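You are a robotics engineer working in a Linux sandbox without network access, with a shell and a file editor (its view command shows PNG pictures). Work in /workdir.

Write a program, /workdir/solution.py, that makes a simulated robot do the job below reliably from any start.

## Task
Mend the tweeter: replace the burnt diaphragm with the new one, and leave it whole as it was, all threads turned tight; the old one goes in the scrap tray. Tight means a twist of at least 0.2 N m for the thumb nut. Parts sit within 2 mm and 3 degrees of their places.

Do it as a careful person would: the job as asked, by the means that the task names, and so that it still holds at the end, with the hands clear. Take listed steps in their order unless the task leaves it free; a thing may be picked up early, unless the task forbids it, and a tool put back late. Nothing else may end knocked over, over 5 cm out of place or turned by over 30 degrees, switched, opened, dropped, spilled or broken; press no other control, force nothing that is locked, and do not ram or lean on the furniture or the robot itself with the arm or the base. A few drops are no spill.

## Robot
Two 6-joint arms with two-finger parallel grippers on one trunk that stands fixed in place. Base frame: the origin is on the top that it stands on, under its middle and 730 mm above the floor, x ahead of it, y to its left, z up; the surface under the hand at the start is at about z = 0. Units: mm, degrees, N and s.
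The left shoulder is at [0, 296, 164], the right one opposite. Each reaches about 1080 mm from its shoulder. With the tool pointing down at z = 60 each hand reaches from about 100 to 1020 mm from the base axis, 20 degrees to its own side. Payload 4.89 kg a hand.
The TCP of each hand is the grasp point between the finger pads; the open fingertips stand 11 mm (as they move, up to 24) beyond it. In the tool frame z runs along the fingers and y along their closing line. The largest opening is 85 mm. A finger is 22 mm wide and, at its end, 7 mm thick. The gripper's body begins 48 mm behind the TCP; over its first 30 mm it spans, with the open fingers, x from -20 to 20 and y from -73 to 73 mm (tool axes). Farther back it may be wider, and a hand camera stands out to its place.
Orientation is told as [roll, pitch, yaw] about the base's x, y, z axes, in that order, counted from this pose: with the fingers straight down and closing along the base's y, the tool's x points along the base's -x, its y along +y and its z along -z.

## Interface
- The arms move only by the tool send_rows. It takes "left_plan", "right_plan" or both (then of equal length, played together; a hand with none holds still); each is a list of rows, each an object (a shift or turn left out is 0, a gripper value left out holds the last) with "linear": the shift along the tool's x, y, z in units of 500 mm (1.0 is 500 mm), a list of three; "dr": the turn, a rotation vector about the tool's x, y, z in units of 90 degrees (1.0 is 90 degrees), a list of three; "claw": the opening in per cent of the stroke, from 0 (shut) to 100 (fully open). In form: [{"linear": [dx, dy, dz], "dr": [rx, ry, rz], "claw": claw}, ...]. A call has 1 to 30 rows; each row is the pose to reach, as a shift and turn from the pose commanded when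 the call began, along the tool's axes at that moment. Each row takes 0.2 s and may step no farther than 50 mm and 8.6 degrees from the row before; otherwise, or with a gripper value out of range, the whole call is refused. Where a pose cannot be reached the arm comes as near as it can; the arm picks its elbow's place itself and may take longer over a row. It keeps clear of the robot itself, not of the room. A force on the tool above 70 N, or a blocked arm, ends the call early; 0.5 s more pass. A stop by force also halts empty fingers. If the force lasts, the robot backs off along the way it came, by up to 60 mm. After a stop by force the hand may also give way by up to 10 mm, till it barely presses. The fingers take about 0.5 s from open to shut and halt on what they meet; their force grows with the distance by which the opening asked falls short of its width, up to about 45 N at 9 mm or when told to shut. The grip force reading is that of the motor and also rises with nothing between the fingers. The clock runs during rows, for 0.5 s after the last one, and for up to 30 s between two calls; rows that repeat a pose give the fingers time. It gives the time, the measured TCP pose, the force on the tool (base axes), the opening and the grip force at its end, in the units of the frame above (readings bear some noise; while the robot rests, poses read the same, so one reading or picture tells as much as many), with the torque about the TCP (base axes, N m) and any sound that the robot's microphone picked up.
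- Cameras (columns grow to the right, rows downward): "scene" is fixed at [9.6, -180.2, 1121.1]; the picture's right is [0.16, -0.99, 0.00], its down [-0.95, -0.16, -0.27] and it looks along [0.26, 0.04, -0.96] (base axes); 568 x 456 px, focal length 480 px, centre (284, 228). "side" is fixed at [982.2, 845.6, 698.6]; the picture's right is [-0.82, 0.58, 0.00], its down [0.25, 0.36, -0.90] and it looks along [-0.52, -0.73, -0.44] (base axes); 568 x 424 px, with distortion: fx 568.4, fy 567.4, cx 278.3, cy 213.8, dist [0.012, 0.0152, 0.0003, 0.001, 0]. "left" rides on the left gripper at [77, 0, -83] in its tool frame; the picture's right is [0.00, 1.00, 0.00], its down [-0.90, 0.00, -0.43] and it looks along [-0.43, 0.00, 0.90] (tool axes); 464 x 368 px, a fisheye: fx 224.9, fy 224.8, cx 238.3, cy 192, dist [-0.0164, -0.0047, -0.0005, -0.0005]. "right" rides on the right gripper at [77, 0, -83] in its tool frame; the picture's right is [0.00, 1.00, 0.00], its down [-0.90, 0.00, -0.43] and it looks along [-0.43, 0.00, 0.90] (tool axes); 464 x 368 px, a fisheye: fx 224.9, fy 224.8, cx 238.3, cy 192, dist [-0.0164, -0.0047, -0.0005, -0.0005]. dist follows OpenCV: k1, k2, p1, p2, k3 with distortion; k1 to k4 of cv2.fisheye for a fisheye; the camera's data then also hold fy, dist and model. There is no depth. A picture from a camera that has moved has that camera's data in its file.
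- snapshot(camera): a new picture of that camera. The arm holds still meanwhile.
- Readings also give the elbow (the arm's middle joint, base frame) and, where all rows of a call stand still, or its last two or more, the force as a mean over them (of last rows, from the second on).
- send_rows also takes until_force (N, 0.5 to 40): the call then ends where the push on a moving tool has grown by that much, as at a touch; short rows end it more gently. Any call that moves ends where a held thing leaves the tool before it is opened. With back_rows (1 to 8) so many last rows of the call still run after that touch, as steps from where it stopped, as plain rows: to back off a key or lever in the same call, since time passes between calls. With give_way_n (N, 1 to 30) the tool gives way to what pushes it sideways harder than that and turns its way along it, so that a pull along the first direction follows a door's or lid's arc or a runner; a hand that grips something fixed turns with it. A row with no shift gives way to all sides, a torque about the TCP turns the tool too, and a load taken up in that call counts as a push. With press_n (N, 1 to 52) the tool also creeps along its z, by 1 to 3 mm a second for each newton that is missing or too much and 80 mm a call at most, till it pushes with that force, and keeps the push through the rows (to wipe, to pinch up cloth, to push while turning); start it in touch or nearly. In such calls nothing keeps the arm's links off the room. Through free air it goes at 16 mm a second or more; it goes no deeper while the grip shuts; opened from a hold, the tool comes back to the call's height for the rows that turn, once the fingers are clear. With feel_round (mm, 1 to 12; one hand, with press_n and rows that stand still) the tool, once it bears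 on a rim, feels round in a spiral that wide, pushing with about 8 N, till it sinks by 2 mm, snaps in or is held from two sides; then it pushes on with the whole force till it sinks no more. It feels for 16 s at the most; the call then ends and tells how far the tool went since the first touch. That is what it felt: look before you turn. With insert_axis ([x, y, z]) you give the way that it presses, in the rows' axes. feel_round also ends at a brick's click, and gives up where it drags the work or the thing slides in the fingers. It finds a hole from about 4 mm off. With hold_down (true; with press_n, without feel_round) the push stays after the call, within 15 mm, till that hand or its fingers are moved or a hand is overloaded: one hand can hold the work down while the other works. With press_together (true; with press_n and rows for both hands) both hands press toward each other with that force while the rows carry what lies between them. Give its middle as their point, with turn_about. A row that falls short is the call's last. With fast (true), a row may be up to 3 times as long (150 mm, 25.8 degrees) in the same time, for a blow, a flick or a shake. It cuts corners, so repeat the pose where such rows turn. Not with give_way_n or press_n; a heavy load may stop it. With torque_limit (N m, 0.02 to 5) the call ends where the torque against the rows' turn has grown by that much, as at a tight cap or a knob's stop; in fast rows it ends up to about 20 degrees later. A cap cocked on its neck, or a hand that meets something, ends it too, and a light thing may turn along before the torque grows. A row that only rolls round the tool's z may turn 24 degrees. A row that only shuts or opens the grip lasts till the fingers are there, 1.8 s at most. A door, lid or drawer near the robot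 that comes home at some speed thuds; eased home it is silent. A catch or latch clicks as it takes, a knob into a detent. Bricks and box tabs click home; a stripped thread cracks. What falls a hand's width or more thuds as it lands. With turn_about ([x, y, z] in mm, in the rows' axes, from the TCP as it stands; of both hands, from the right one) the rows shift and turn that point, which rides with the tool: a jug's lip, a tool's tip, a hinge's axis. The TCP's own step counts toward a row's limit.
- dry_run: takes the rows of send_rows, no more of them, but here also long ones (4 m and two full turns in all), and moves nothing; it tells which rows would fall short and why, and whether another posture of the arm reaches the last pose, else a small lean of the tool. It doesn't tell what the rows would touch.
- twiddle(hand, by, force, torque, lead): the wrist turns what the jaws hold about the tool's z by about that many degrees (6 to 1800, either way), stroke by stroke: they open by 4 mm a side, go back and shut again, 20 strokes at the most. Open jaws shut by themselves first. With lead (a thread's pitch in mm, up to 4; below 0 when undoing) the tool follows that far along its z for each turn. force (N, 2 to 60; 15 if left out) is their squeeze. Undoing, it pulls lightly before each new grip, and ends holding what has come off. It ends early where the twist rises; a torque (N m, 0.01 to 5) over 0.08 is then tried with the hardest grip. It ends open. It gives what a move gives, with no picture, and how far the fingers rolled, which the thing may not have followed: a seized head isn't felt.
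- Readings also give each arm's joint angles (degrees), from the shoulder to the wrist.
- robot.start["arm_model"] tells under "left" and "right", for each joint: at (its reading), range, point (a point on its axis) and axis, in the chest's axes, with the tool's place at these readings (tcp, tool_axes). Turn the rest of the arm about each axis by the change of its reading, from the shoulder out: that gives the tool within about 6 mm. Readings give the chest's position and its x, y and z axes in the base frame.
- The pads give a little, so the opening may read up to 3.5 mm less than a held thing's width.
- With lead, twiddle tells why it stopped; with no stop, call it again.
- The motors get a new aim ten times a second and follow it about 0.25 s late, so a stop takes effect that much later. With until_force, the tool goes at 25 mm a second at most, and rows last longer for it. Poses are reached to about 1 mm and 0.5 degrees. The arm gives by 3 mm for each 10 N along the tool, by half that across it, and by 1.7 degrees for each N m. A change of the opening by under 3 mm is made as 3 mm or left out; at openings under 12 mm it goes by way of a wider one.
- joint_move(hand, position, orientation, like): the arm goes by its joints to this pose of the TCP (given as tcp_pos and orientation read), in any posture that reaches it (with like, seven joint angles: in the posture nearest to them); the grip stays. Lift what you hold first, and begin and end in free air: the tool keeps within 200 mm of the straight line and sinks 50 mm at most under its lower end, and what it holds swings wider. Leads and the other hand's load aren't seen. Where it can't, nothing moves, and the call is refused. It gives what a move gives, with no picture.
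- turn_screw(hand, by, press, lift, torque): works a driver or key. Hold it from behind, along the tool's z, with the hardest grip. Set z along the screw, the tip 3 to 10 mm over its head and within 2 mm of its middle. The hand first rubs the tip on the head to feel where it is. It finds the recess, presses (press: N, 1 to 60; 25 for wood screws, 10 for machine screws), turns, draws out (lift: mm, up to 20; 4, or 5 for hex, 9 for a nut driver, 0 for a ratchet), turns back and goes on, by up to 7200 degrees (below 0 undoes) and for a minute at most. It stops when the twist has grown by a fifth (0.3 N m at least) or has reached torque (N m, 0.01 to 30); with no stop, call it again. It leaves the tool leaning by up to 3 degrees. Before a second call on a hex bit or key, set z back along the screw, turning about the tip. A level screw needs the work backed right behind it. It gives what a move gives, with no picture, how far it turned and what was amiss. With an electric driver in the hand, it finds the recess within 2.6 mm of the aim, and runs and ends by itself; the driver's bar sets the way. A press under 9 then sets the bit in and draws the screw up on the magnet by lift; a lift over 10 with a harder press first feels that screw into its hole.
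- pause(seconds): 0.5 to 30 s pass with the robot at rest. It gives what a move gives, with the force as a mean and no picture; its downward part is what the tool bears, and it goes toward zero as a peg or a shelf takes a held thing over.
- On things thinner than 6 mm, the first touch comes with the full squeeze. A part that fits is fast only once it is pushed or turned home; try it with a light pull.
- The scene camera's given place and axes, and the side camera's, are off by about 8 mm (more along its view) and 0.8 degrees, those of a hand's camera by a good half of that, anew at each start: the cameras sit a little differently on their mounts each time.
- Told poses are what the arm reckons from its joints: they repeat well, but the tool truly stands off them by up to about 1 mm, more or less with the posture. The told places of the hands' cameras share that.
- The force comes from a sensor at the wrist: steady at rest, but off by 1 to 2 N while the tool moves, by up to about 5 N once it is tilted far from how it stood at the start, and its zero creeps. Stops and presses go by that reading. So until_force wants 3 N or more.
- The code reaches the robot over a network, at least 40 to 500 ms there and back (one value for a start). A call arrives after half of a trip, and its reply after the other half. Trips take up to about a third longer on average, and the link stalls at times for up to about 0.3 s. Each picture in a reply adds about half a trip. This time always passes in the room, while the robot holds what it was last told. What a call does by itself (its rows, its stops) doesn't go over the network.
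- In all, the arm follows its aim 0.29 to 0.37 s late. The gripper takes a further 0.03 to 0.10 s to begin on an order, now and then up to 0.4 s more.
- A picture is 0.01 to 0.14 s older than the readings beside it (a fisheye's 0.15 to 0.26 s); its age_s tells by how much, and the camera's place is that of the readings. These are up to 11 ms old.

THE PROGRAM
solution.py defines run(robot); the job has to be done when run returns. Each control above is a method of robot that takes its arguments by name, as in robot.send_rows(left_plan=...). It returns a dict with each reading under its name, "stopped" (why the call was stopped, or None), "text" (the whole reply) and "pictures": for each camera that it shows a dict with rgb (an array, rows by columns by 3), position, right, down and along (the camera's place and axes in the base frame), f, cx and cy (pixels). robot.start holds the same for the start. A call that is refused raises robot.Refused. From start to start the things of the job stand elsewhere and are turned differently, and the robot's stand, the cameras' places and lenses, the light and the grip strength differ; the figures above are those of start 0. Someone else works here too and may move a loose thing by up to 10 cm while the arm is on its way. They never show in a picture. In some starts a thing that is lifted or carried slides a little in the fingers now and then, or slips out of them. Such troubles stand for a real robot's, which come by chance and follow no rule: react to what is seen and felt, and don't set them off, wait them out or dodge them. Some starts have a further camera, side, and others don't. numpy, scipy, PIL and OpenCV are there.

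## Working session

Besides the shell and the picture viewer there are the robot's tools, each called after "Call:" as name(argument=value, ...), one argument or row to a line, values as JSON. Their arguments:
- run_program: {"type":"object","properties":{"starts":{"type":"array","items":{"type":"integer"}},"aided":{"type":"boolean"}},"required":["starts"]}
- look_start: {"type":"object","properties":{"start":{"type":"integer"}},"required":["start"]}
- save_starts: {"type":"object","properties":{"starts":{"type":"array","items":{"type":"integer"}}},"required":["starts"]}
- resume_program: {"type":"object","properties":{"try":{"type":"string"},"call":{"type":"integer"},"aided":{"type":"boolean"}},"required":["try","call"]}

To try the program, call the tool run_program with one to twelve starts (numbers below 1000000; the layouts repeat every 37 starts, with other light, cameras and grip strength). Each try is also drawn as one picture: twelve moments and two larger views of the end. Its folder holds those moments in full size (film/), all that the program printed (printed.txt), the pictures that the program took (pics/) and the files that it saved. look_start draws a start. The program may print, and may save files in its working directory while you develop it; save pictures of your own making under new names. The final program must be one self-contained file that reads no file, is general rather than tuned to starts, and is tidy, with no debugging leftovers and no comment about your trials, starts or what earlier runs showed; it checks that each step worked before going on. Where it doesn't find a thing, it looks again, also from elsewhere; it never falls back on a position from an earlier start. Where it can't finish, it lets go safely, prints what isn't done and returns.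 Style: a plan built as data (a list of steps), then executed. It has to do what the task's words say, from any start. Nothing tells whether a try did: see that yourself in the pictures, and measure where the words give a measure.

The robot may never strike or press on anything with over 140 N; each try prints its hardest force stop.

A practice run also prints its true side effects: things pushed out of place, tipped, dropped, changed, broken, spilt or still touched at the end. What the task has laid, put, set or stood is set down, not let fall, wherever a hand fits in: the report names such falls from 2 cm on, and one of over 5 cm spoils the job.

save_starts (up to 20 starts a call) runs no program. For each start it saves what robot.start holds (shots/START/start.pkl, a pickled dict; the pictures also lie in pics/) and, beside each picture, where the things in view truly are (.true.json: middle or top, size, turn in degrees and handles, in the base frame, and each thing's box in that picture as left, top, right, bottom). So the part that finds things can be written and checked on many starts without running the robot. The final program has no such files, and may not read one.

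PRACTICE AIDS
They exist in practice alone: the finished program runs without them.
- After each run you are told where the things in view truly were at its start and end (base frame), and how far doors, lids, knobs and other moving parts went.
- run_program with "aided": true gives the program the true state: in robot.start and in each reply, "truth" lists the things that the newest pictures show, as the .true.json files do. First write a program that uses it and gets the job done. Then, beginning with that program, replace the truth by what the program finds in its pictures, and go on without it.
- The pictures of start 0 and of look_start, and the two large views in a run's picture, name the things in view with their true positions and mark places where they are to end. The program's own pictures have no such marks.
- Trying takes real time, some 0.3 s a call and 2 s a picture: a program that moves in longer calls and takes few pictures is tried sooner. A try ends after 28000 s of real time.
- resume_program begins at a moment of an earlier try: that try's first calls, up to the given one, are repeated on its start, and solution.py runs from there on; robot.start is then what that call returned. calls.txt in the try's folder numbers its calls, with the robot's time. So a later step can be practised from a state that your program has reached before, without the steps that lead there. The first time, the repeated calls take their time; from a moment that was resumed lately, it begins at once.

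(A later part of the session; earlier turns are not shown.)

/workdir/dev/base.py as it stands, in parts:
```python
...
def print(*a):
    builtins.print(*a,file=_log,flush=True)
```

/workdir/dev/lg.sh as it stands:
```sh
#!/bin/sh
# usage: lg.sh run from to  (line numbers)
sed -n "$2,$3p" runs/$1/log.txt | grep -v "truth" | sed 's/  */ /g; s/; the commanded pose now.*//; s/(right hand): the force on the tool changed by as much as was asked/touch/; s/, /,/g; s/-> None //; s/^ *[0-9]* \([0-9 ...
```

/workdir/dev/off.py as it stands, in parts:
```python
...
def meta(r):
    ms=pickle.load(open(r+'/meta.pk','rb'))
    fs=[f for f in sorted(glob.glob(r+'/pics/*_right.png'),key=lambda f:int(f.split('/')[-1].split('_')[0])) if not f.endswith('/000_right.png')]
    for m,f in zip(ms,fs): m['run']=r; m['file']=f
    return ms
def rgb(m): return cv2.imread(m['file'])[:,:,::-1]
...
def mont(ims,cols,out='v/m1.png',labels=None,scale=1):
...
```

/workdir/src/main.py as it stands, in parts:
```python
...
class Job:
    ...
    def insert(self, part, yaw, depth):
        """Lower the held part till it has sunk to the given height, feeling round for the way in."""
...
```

```bash
cd /workdir; python3 - <<'E'
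import sys; sys.path.insert(0,'dev')
from off import *
ms=meta('runs/019_start1030'); ims=[];L=[]
for m in ms:
    if any('dropped' in s for s in m['stack']): ims.append(rgb(m)); L.append('1030 dropped')
ms=meta('runs/019_start1026')
x=[m for m in ms if m['step']=='refit new diaphragm' and any('new diaphragm' in s for s in m['stack'])]
for m in x[1:4]:
    ims.append(rgb(m)); L.append('1026 '+m['stack'][-1]); print([(t['name'],t['centre']) for t in m['truth'] if 'dia' in t['name'] or 'white' in t['name']])
mont(ims,3,labels=L,scale=1.1)
E
dev/lg.sh 019_start1026 400 440 | grep -E "lower|find|unders|settle" | cut -c1-150
```

```text
[('diaphragm', [405.0, 160.0, 15.0]), ('burnt diaphragm', [257.0, 227.0, 15.0]), ('white spares tray', [405.0, 160.0, 8.0])]
[('diaphragm', [434.0, 153.0, 15.0]), ('burnt diaphragm', [257.0, 227.0, 15.0]), ('white spares tray', [405.0, 160.0, 8.0])]
[('diaphragm', [437.0, 158.0, 15.0]), ('burnt diaphragm', [257.0, 227.0, 15.0]), ('white spares tray', [405.0, 160.0, 8.0])]
641 find pale 36 base 0.0 score 0.98 [349.64 -60.27] [0.35 0. ]
643 find blue 20 base 0 score 0.80 [ 138.78 -119.2 ] [-0.97 -0.25]
648 settle([ 138.78 -119.2 53. 0. 0. 0. ]) A[ 0.3 -0.2 0. 0. ] P[138.5,-119.0,53.0] O[-0.1,0.1,0.0] F[0.2,0.1,-0.8] T[-0.02,0.02,-0.01] w71.6 gf0
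648 find blue 20 base 0 score 0.84 [ 138.38 -118.81] [-0.4 0.38]
651 lower(25,3,5) -> False A[-0. -1.2 0.1 0. ] P[138.8,-118.0,24.9] O[-0.1,0.1,0.0] F[-0.1,-1.1,0.2] T[0.16,-0.03,-0.02] w71.6 gf0
653 underside [-0.03 0. 25.1 ]
660 find pale 36 base 0.0 score 0.98 [349.55 -60.53] [-0.09 -0.25]
665 lower(87.10,5,4) -> False A[-0. -0.4 -0.2 0.1] P[349.6,-60.1,87.3] O[-0.1,-0.1,14.1] F[-0.3,-0.4,0.1] T[0.08,-0.06,0.0] w57.6 gf42
672 settle([349.55 -60.53 84.1 0. 0. 14.21],[-0.03 0. 25.1 ]) A[ 0.1 -0.2 0. 0.1] P[349.4,-60.3,84.1] O[-0.1,-0.1,14.1] F[-1.1,-0.9,-0.3] T[0.13,-0.15
675 lower(70.10,1,3) -> True A[ 0. -0.2 0. 0.1] P[349.5,-60.3,73.2] O[-0.1,0.0,14.1] F[0.3,-0.8,0.5] T[0.09,0.05,0.0] w57.6 gf42
677 lower(70.10,0.70,3) -> True A[ 0. -0.2 0. 0.1] P[349.5,-60.3,73.2] O[-0.1,0.0,14.1] F[0.2,-0.9,0.5] T[0.11,0.02,0.0] w57.6 gf43
682 find pale 36 base 0.0 score 0.98 [349.53 -60.63] [-0.03 -0.1 ]
682 find blue 20 base 48 score 0.85 [349.59 -61.14] [ 0.06 -0.51]
```

View /workdir/v/m1.png

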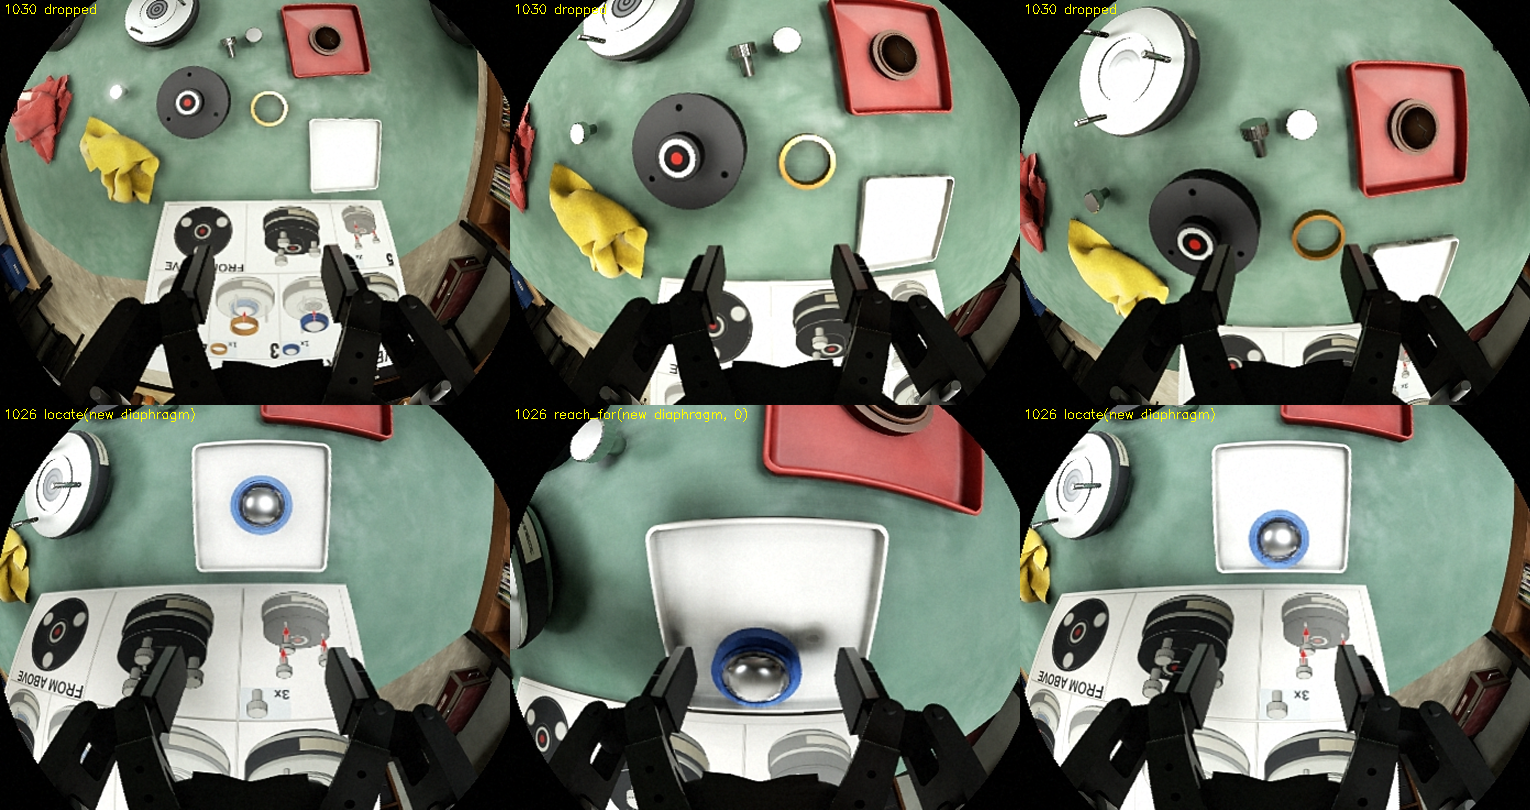

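```bash
cd /workdir && cat -n src/main.py | sed -n 1,360p
```

```text
     1	"""Replace the burnt diaphragm of a tweeter.
     2	
     3	The right hand does the work, fingers straight down, and finds everything with
     4	its own camera. PLAN, at the end of the file, lists the steps; each looks before
     5	it acts, checks its result and is tried again if something goes wrong.
     6	Units are mm, degrees, N and N m, in the base frame.
     7	"""
     8	import re
     9	from dataclasses import dataclass, replace
    10	from itertools import chain, product
    11	
    12	import cv2
    13	import numpy as np
    14	from scipy.ndimage import gaussian_filter, gaussian_filter1d
    15	from scipy.optimize import least_squares
    16	from scipy.spatial.transform import Rotation
    17	
    18	# The bench.
    19	BENCH_MIDDLE, BENCH_REACH = np.array([270.0, 0.0]), np.array([230.0, 400.0])
    20	VANTAGE_POINTS = [(200, -60), (290, 60), (250, -220), (250, 220)]  # for the camera
    21	SURVEY_HEIGHT = 330.0
    22	TRAVEL_HEIGHT = 170.0  # a part carried this high clears the whole tweeter
    23	MAST_ROOM = 65.0  # kept between the hand camera and the mast at the origin
    24	MAT_COLOUR = np.array([0.82, 1.0, 0.83])
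    25	TRAY_SIDE, TRAY_RIM, TRAY_FLOOR = 130.0, 24.0, 4.0
    26	
    27	# The tweeter.
    28	MAGNET_RADIUS = 63.5
    29	STUD_CIRCLE = 46.0
    30	THREAD_PITCH, THREAD_TURNS = 1.0, 6.0
    31	SNUG_TWIST, TIGHT_TWIST, AIMED_TWIST = 0.15, 0.26, 0.34
    32	
    33	# The hand.
    34	CAMERA_ARM = 77.0  # from the TCP to the camera, seen from above
    35	BODY_RADIUS, CAMERA_RADIUS = 80.0, 38.0
    36	FINGERTIP = 24.0  # the most that the fingers stand out beyond the TCP
    37	STROKE = 85.0
    38	ARM_GIVE = 0.3  # mm for each N along the tool
    39	SQUEEZE = 10.0  # asking this much less than a thing's width gives the full grip
    40	
    41	ATTEMPTS = 4  # at a step
    42	POKES = 14  # to find the way into a seat
    43	
    44	
    45	class Trouble(Exception):
    46	    """Something did not go as it should."""
    47	
    48	
    49	def heading(degrees):
    50	    """The level unit vector (or vectors) in that direction."""
    51	    angle = np.radians(degrees)
    52	    return np.stack([np.cos(angle), np.sin(angle)], -1)
    53	
    54	
    55	def wrap(degrees, period):
    56	    """The equivalent angle nearest to zero."""
    57	    return (degrees + period / 2) % period - period / 2
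    58	
    59	
    60	def distance(a, b):
    61	    return np.linalg.norm(np.subtract(a, b), axis=-1)
    62	
    63	
    64	# ---------------------------------------------------------------- seeing
    65	
    66	
    67	class View:
    68	    """A picture from the hand's fisheye camera, read at points of the room."""
    69	
    70	    def __init__(self, picture, mount, gains):
    71	        self.picture = picture
    72	        self.rgb = picture["rgb"].astype(np.float32) * np.float32(gains)
    73	        self.remount(mount)
    74	
    75	    def remount(self, mount):
    76	        """Correct the told place of the camera by a shift and a turn in its own axes."""
    77	        told = np.column_stack([self.picture[key] for key in ("right", "down", "along")])
    78	        self.eye = self.picture["position"] + told @ mount[:3]
    79	        self.axes = told @ Rotation.from_rotvec(mount[3:], degrees=True).as_matrix()
    80	
    81	    def pixel(self, xy, z):
    82	        lens = self.picture
    83	        ray = (xy - self.eye[:2]) @ self.axes[:2] + (z - self.eye[2]) * self.axes[2]
    84	        aside = np.hypot(ray[..., 0], ray[..., 1]) + 1e-9
    85	        angle = np.arctan2(aside, ray[..., 2])
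    86	        scale = angle * np.polyval([*lens["dist"][::-1], 1.0], angle**2) / aside
    87	        return [lens["cx"], lens["cy"]] + ray[..., :2] * scale[..., None] * [lens["f"], lens["fy"]]
    88	
    89	    def colours(self, xy, z):
    90	        """The colours at a two-dimensional array of points, all at height z."""
    91	        where = self.pixel(xy, z).astype(np.float32)
    92	        return cv2.remap(self.rgb, where, None, cv2.INTER_CUBIC).clip(0, None)
    93	
    94	
    95	def grid(middle, reach, step):
    96	    """Points that cover a rectangle, `reach` to each side of its middle."""
    97	    xs, ys = (np.arange(-half, half + step / 2, step) for half in np.broadcast_to(reach, 2))
    98	    return np.stack(np.meshgrid(xs, ys, indexing="ij"), -1) + middle
    99	
   100	
   101	def spokes(middle, radii):
   102	    """Points on 72 spokes about a middle, and the spokes' directions."""
   103	    ways = heading(np.arange(0, 360, 5))
   104	    return middle + ways[:, None] * radii[:, None], ways
   105	
   106	
   107	def tint(main, *others):
   108	    """How far one colour channel stands above the others, as a share of it."""
   109	    return (main - np.maximum.reduce(others)) / (main + 12)
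   110	
   111	
   112	def light(rgb):
   113	    return rgb.mean(-1) / 128
   114	
   115	
   116	def dark(rgb):
   117	    return -np.log(rgb.mean(-1) + 12) / 2
   118	
   119	
   120	def mat(rgb):
   121	    return np.clip(tint(rgb[..., 1], rgb[..., 0], rgb[..., 2]) / 0.08 - 0.4, 0, 1)
   122	
   123	
   124	def not_mat(rgb):
   125	    return 1 - mat(rgb)
   126	
   127	
   128	def red(rgb):
   129	    return np.clip(tint(rgb[..., 0], rgb[..., 1], rgb[..., 2]) / 0.3, 0, 1)
   130	
   131	
   132	def blue(rgb):
   133	    return np.clip(tint(rgb[..., 2], rgb[..., 0], rgb[..., 1]) / 0.3, 0, 1)
   134	
   135	
   136	def yellow(rgb):
   137	    warm = rgb[..., :2].min(-1)
   138	    return np.clip((warm - rgb[..., 2]) / (warm + 60) / 0.15 - 0.7, 0, 1)
   139	
   140	
   141	def pale(rgb):
   142	    return not_mat(rgb) * np.clip(light(rgb), 0, 1)
   143	
   144	
   145	def white_balance(view):
   146	    """The gains that give the bench mat, most of what is in view, its own colour."""
   147	    seen = view.colours(grid(view.eye[:2], 150, 4), 0).reshape(-1, 3) + 1
   148	    return MAT_COLOUR / np.median(seen / seen[:, 1:2], axis=0)
   149	
   150	
   151	def fit_rims(view, middle, z, radii):
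   152	    """The middle of concentric edges at height z, from a guess good to about a millimetre."""
   153	    across = np.linspace(-2.5, 2.5, 21)
   154	    for _ in range(4):
   155	        terms, offsets, trust = [], [], []
   156	        for rim, radius in enumerate(radii):
   157	            points, ways = spokes(middle, radius + across)
   158	            seen = view.colours(points, z)
   159	            contrast = distance(seen[:, :4].mean(1), seen[:, -4:].mean(1))
   160	            seen = seen**2.2  # the lens blurs light, not pixel values
   161	            inner, outer = seen[:, :4].mean(1, keepdims=True), seen[:, -4:].mean(1, keepdims=True)
   162	            inside = ((seen - outer) * (inner - outer)).sum(-1) / (((inner - outer) ** 2).sum(-1) + 1)
   163	            offsets.append((inside.clip(0, 1).mean(1) - 0.5) * np.ptp(across))
   164	            trust.append(contrast / (contrast + 30))
   165	            terms.append(np.column_stack([ways, np.eye(len(radii))[[rim] * len(ways)]]))
   166	        terms, offsets, trust = map(np.concatenate, (terms, offsets, trust))
   167	        fit = least_squares(lambda x: trust * (terms @ x - offsets), np.zeros(terms.shape[1]),
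   168	                            loss="cauchy", f_scale=0.15)
   169	        middle = middle + fit.x[:2]
   170	    return middle
   171	
   172	
   173	@dataclass(frozen=True)
   174	class Round:
   175	    """How a round thing looks from above."""
   176	
   177	    cue: callable  # turns colours into the value that the bands give
   178	    height: float  # of the face seen, over the thing's underside
   179	    bands: tuple  # (outer radius, value), from the middle outward; nan stands for anything
   180	    rims: tuple  # radii of its sharp edges
   181	    least: float  # the least match that counts
   182	
   183	    def match(self, view, points, base):
   184	        """For each point of a 1 mm grid, how well the thing would fit there, up to 1."""
   185	        outer, values = np.array(self.bands).T
   186	        radius = distance(grid(0, outer[-1], 1), 0)
   187	        pattern = np.interp(radius, np.ravel([outer - 0.7, outer + 0.7], "F")[:-1],
   188	                            np.ravel([values, np.roll(values, -1)], "F")[:-1])
   189	        disc = np.float32((radius < outer[-1]) & ~np.isnan(pattern))
   190	        disc /= disc.sum()
   191	        pattern = np.nan_to_num(pattern)
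   192	        pattern -= (pattern * disc).sum()
   193	        seen = np.float32(self.cue(view.colours(points, base + self.height)))
   194	        spread = cv2.filter2D(seen**2, -1, disc) - cv2.filter2D(seen, -1, disc) ** 2
   195	        shared = cv2.filter2D(seen, -1, np.float32(pattern * disc))
   196	        return shared / np.sqrt((spread + 0.002) * (pattern**2 * disc).sum())
   197	
   198	    def find(self, view, around, reach, base, taken=()):
   199	        """Its middle within `reach` of `around` and not at a `taken` place, or None."""
   200	        points = grid(around, np.add(reach, self.bands[-1][0]), 1)
   201	        match = self.match(view, points, base)
   202	        match[(abs(points - around) > reach).any(-1)] = 0
   203	        for place, radius in taken:
   204	            match[distance(points, place) < radius] = 0
   205	        if match.max() < self.least:
   206	            return None
   207	        best = points.reshape(-1, 2)[match.argmax()]
   208	        return fit_rims(view, best, base + self.height, self.rims)
   209	
   210	
   211	class RedTray:
   212	    """How the scrap tray looks from above: red, square and of a known size."""
   213	
   214	    @staticmethod
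   215	    def find(view, around, reach, base, taken=()):
   216	        points = grid(around, np.add(reach, TRAY_SIDE), 1)
   217	        mask = cv2.blur(red(view.colours(points, base + TRAY_RIM)), (3, 3)) > 0.6
   218	        for outline in cv2.findContours(np.uint8(mask), cv2.RETR_EXTERNAL, cv2.CHAIN_APPROX_SIMPLE)[0]:
   219	            (column, row), sides, _ = cv2.minAreaRect(outline)
   220	            sized = all(0.9 < side / TRAY_SIDE < 1.2 for side in sides)
   221	            if sized and cv2.contourArea(outline) > 0.9 * np.prod(sides):
   222	                return points[0, 0] + (row, column)
   223	        return None
   224	
   225	
   226	BULLSEYE = Round(light, 49, ((5.6, 0.35), (13, 0), (18.1, 1), (23, 0)), (13, 18.1), 0.6)
   227	NUT_HEAD = Round(not_mat, 34, ((12.5, 1), (21, 0)), (12.5,), 0.6)
   228	YELLOW_RING = Round(yellow, 14, ((22.5, 0), (29, 1), (36, 0)), (23.8, 29), 0.45)
   229	BLUE_FLANGE = Round(blue, 12, ((20, 0), (29, 1), (36, 0)), (29,), 0.6)
   230	BURNT_DISC = Round(dark, 12, ((29, 1), (40, 0)), (29,), 0.5)
   231	BARE_PLATE = Round(pale, 48, ((36, np.nan), (59.3, 1), (72, 0)), (59.3,), 0.85)
   232	
   233	
   234	def threefold(views, middle, heights, radii):
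   235	    """The direction, modulo 120, of three round things on the stud circle.
   236	
   237	    Their edges lie between the two radii, at each of the heights.
   238	    """
   239	    turns = np.arange(0, 360, 0.25)
   240	    places = middle + STUD_CIRCLE * heading(turns)
   241	    ways = heading(np.arange(0, 360, 7.5))
   242	    edge = 0
   243	    for view, z in product(views, heights):
   244	        inner, outer = (view.colours(places[:, None] + radius * ways, z) for radius in radii)
   245	        edge = edge + np.sqrt(distance(inner, outer)).mean(1)
   246	    edge = gaussian_filter1d(edge.reshape(3, -1).sum(0), 1.5, mode="wrap")
   247	    before, peak, after = edge.take(edge.argmax() + np.array([-1, 0, 1]), mode="wrap")
   248	    return turns[edge.argmax()] + 0.125 * (before - after) / (before - 2 * peak + after)
   249	
   250	
   251	def fit_mount(views, sightings, middle, z):
   252	    """The camera's offset from its told place, from pixels that all show one point at height z."""
   253	
   254	    def errors(guess):
   255	        for view in views:
   256	            view.remount(guess[:6])
   257	        missed = [view.pixel(guess[6:], z) - pixel for view, pixel in zip(views, sightings)]
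   258	        return np.r_[np.ravel(missed) / 0.3, guess[:3] / 4, guess[3:6] / 0.5]
   259	
   260	    fit = least_squares(errors, np.r_[np.zeros(6), middle], loss="soft_l1")
   261	    if np.median(abs(errors(fit.x)[:-6])) > 2:
   262	        raise Trouble("the views of the cover don't agree")
   263	    return fit.x[:6], fit.x[6:]
   264	
   265	
   266	# ---------------------------------------------------------------- moving
   267	
   268	
   269	def pose(xy, z, yaw, lean=0.0):
   270	    """x, y, z, roll, pitch and yaw of the TCP. A lean is a turn about the fingers' closing line."""
   271	    return np.array([*xy, z, 0.0, lean, yaw])
   272	
   273	
   274	def tool_axes(of):
   275	    return Rotation.from_euler("xyz", of[3:], degrees=True).as_matrix() * [-1, 1, -1]
   276	
   277	
   278	class Hand:
   279	    """One arm. `aim` is the pose last commanded, `now` the pose last measured."""
   280	
   281	    def __init__(self, robot, side):
   282	        self.robot, self.side = robot, side
   283	        model = robot.start["arm_model"][side]
   284	        self.foot = np.array(model["point"][0][:2])
   285	        self.senses = np.round([model["axis"][0][2], model["axis"][-1][2]])  # of shoulder and wrist
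   286	        self.wrist_range = model["range"][-1]
   287	        self.read(robot.start)
   288	        self.aim = self.now.copy()
   289	
   290	    def read(self, reply):
   291	        def told(name):
   292	            return np.array(reply[f"{self.side}_{name}"], float)
   293	
   294	        self.now = np.r_[told("tcp_pos"), told("orientation")]
   295	        self.joints = told("joint angles")[[0, -1]]
   296	        turned = self.senses @ self.joints  # tells which full turn the wrist is in
   297	        self.now[5] = turned + wrap(self.now[5] - turned, 360)
   298	        self.width = float(told("grip_width"))
   299	        self.twist = told("wrist_torque")[2]
   300	        self.push = told("mean force" if f"{self.side}_mean force" in reply else "ft_force")[2]
   301	
   302	    @property
   303	    def z(self):
   304	        return self.now[2]
   305	
   306	    @property
   307	    def yaw(self):
   308	        return self.now[5]
   309	
   310	    def place_of(self, point):
   311	        """Where a point of the tool is."""
   312	        return self.now[:3] + tool_axes(self.now) @ point
   313	
   314	    def point_at(self, place):
   315	        """The point of the tool that is at a place."""
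   316	        return tool_axes(self.now).T @ (place - self.now[:3])
   317	
   318	    def altered(self, z, yaw=None):
   319	        """The aim at another height and, if given, another yaw."""
   320	        return np.r_[self.aim[:2], z, self.aim[3:5], self.aim[5] if yaw is None else yaw]
   321	
   322	    def rows(self, path):
   323	        axes = tool_axes(self.aim)
   324	        return [{"linear": (axes.T @ (goal - self.aim)[:3] / 500).tolist(),
   325	                 "dr": (Rotation.from_matrix(axes.T @ tool_axes(goal)).as_rotvec(degrees=True) / 90).tolist()}
   326	                for goal in path]
   327	
   328	    def send(self, rows, goal, **options):
   329	        """Play rows that end at a goal; returns why they were stopped, if they were."""
   330	        reply = self.robot.send_rows(**{f"{self.side}_plan": rows}, **options)
   331	        self.read(reply)
   332	        cut_short = bool(reply["stopped"]) & (abs(goal - self.aim) > 0.01)
   333	        self.aim = np.where(cut_short | (abs(goal - self.now) > 4), self.now, goal)
   334	        return reply["stopped"]
   335	
   336	    def follow(self, path, **options):
   337	        """Go through poses and come to rest; returns why it stopped, if it did."""
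   338	        for first in range(0, len(path), 25):
   339	            stretch = path[first:first + 25]
   340	            stopped = self.send(self.rows([*stretch, stretch[-1]]), stretch[-1], **options)
   341	            if stopped:
   342	                return stopped
   343	        return None
   344	
   345	    def line(self, goal, step):
   346	        way = goal - self.aim
   347	        count = int(np.ceil(max(np.linalg.norm(way[:3]) / step, np.linalg.norm(way[3:]) / 8, 1)))
   348	        return np.linspace(self.aim, goal, count + 1)[1:]
   349	
   350	    def move(self, goal, step=40):
   351	        stopped = self.follow(self.line(goal, step))
   352	        if stopped or distance(self.now[:3], goal[:3]) > 8:
   353	            raise Trouble(f"the hand didn't get to its place ({stopped})")
   354	
   355	    def rise(self, z, step=40):
   356	        if self.aim[2] < z - 0.5:
   357	            self.move(self.altered(z), step)
   358	
   359	    def travel(self, goal):
   360	        """Go to a pose at or above the travel height."""
```

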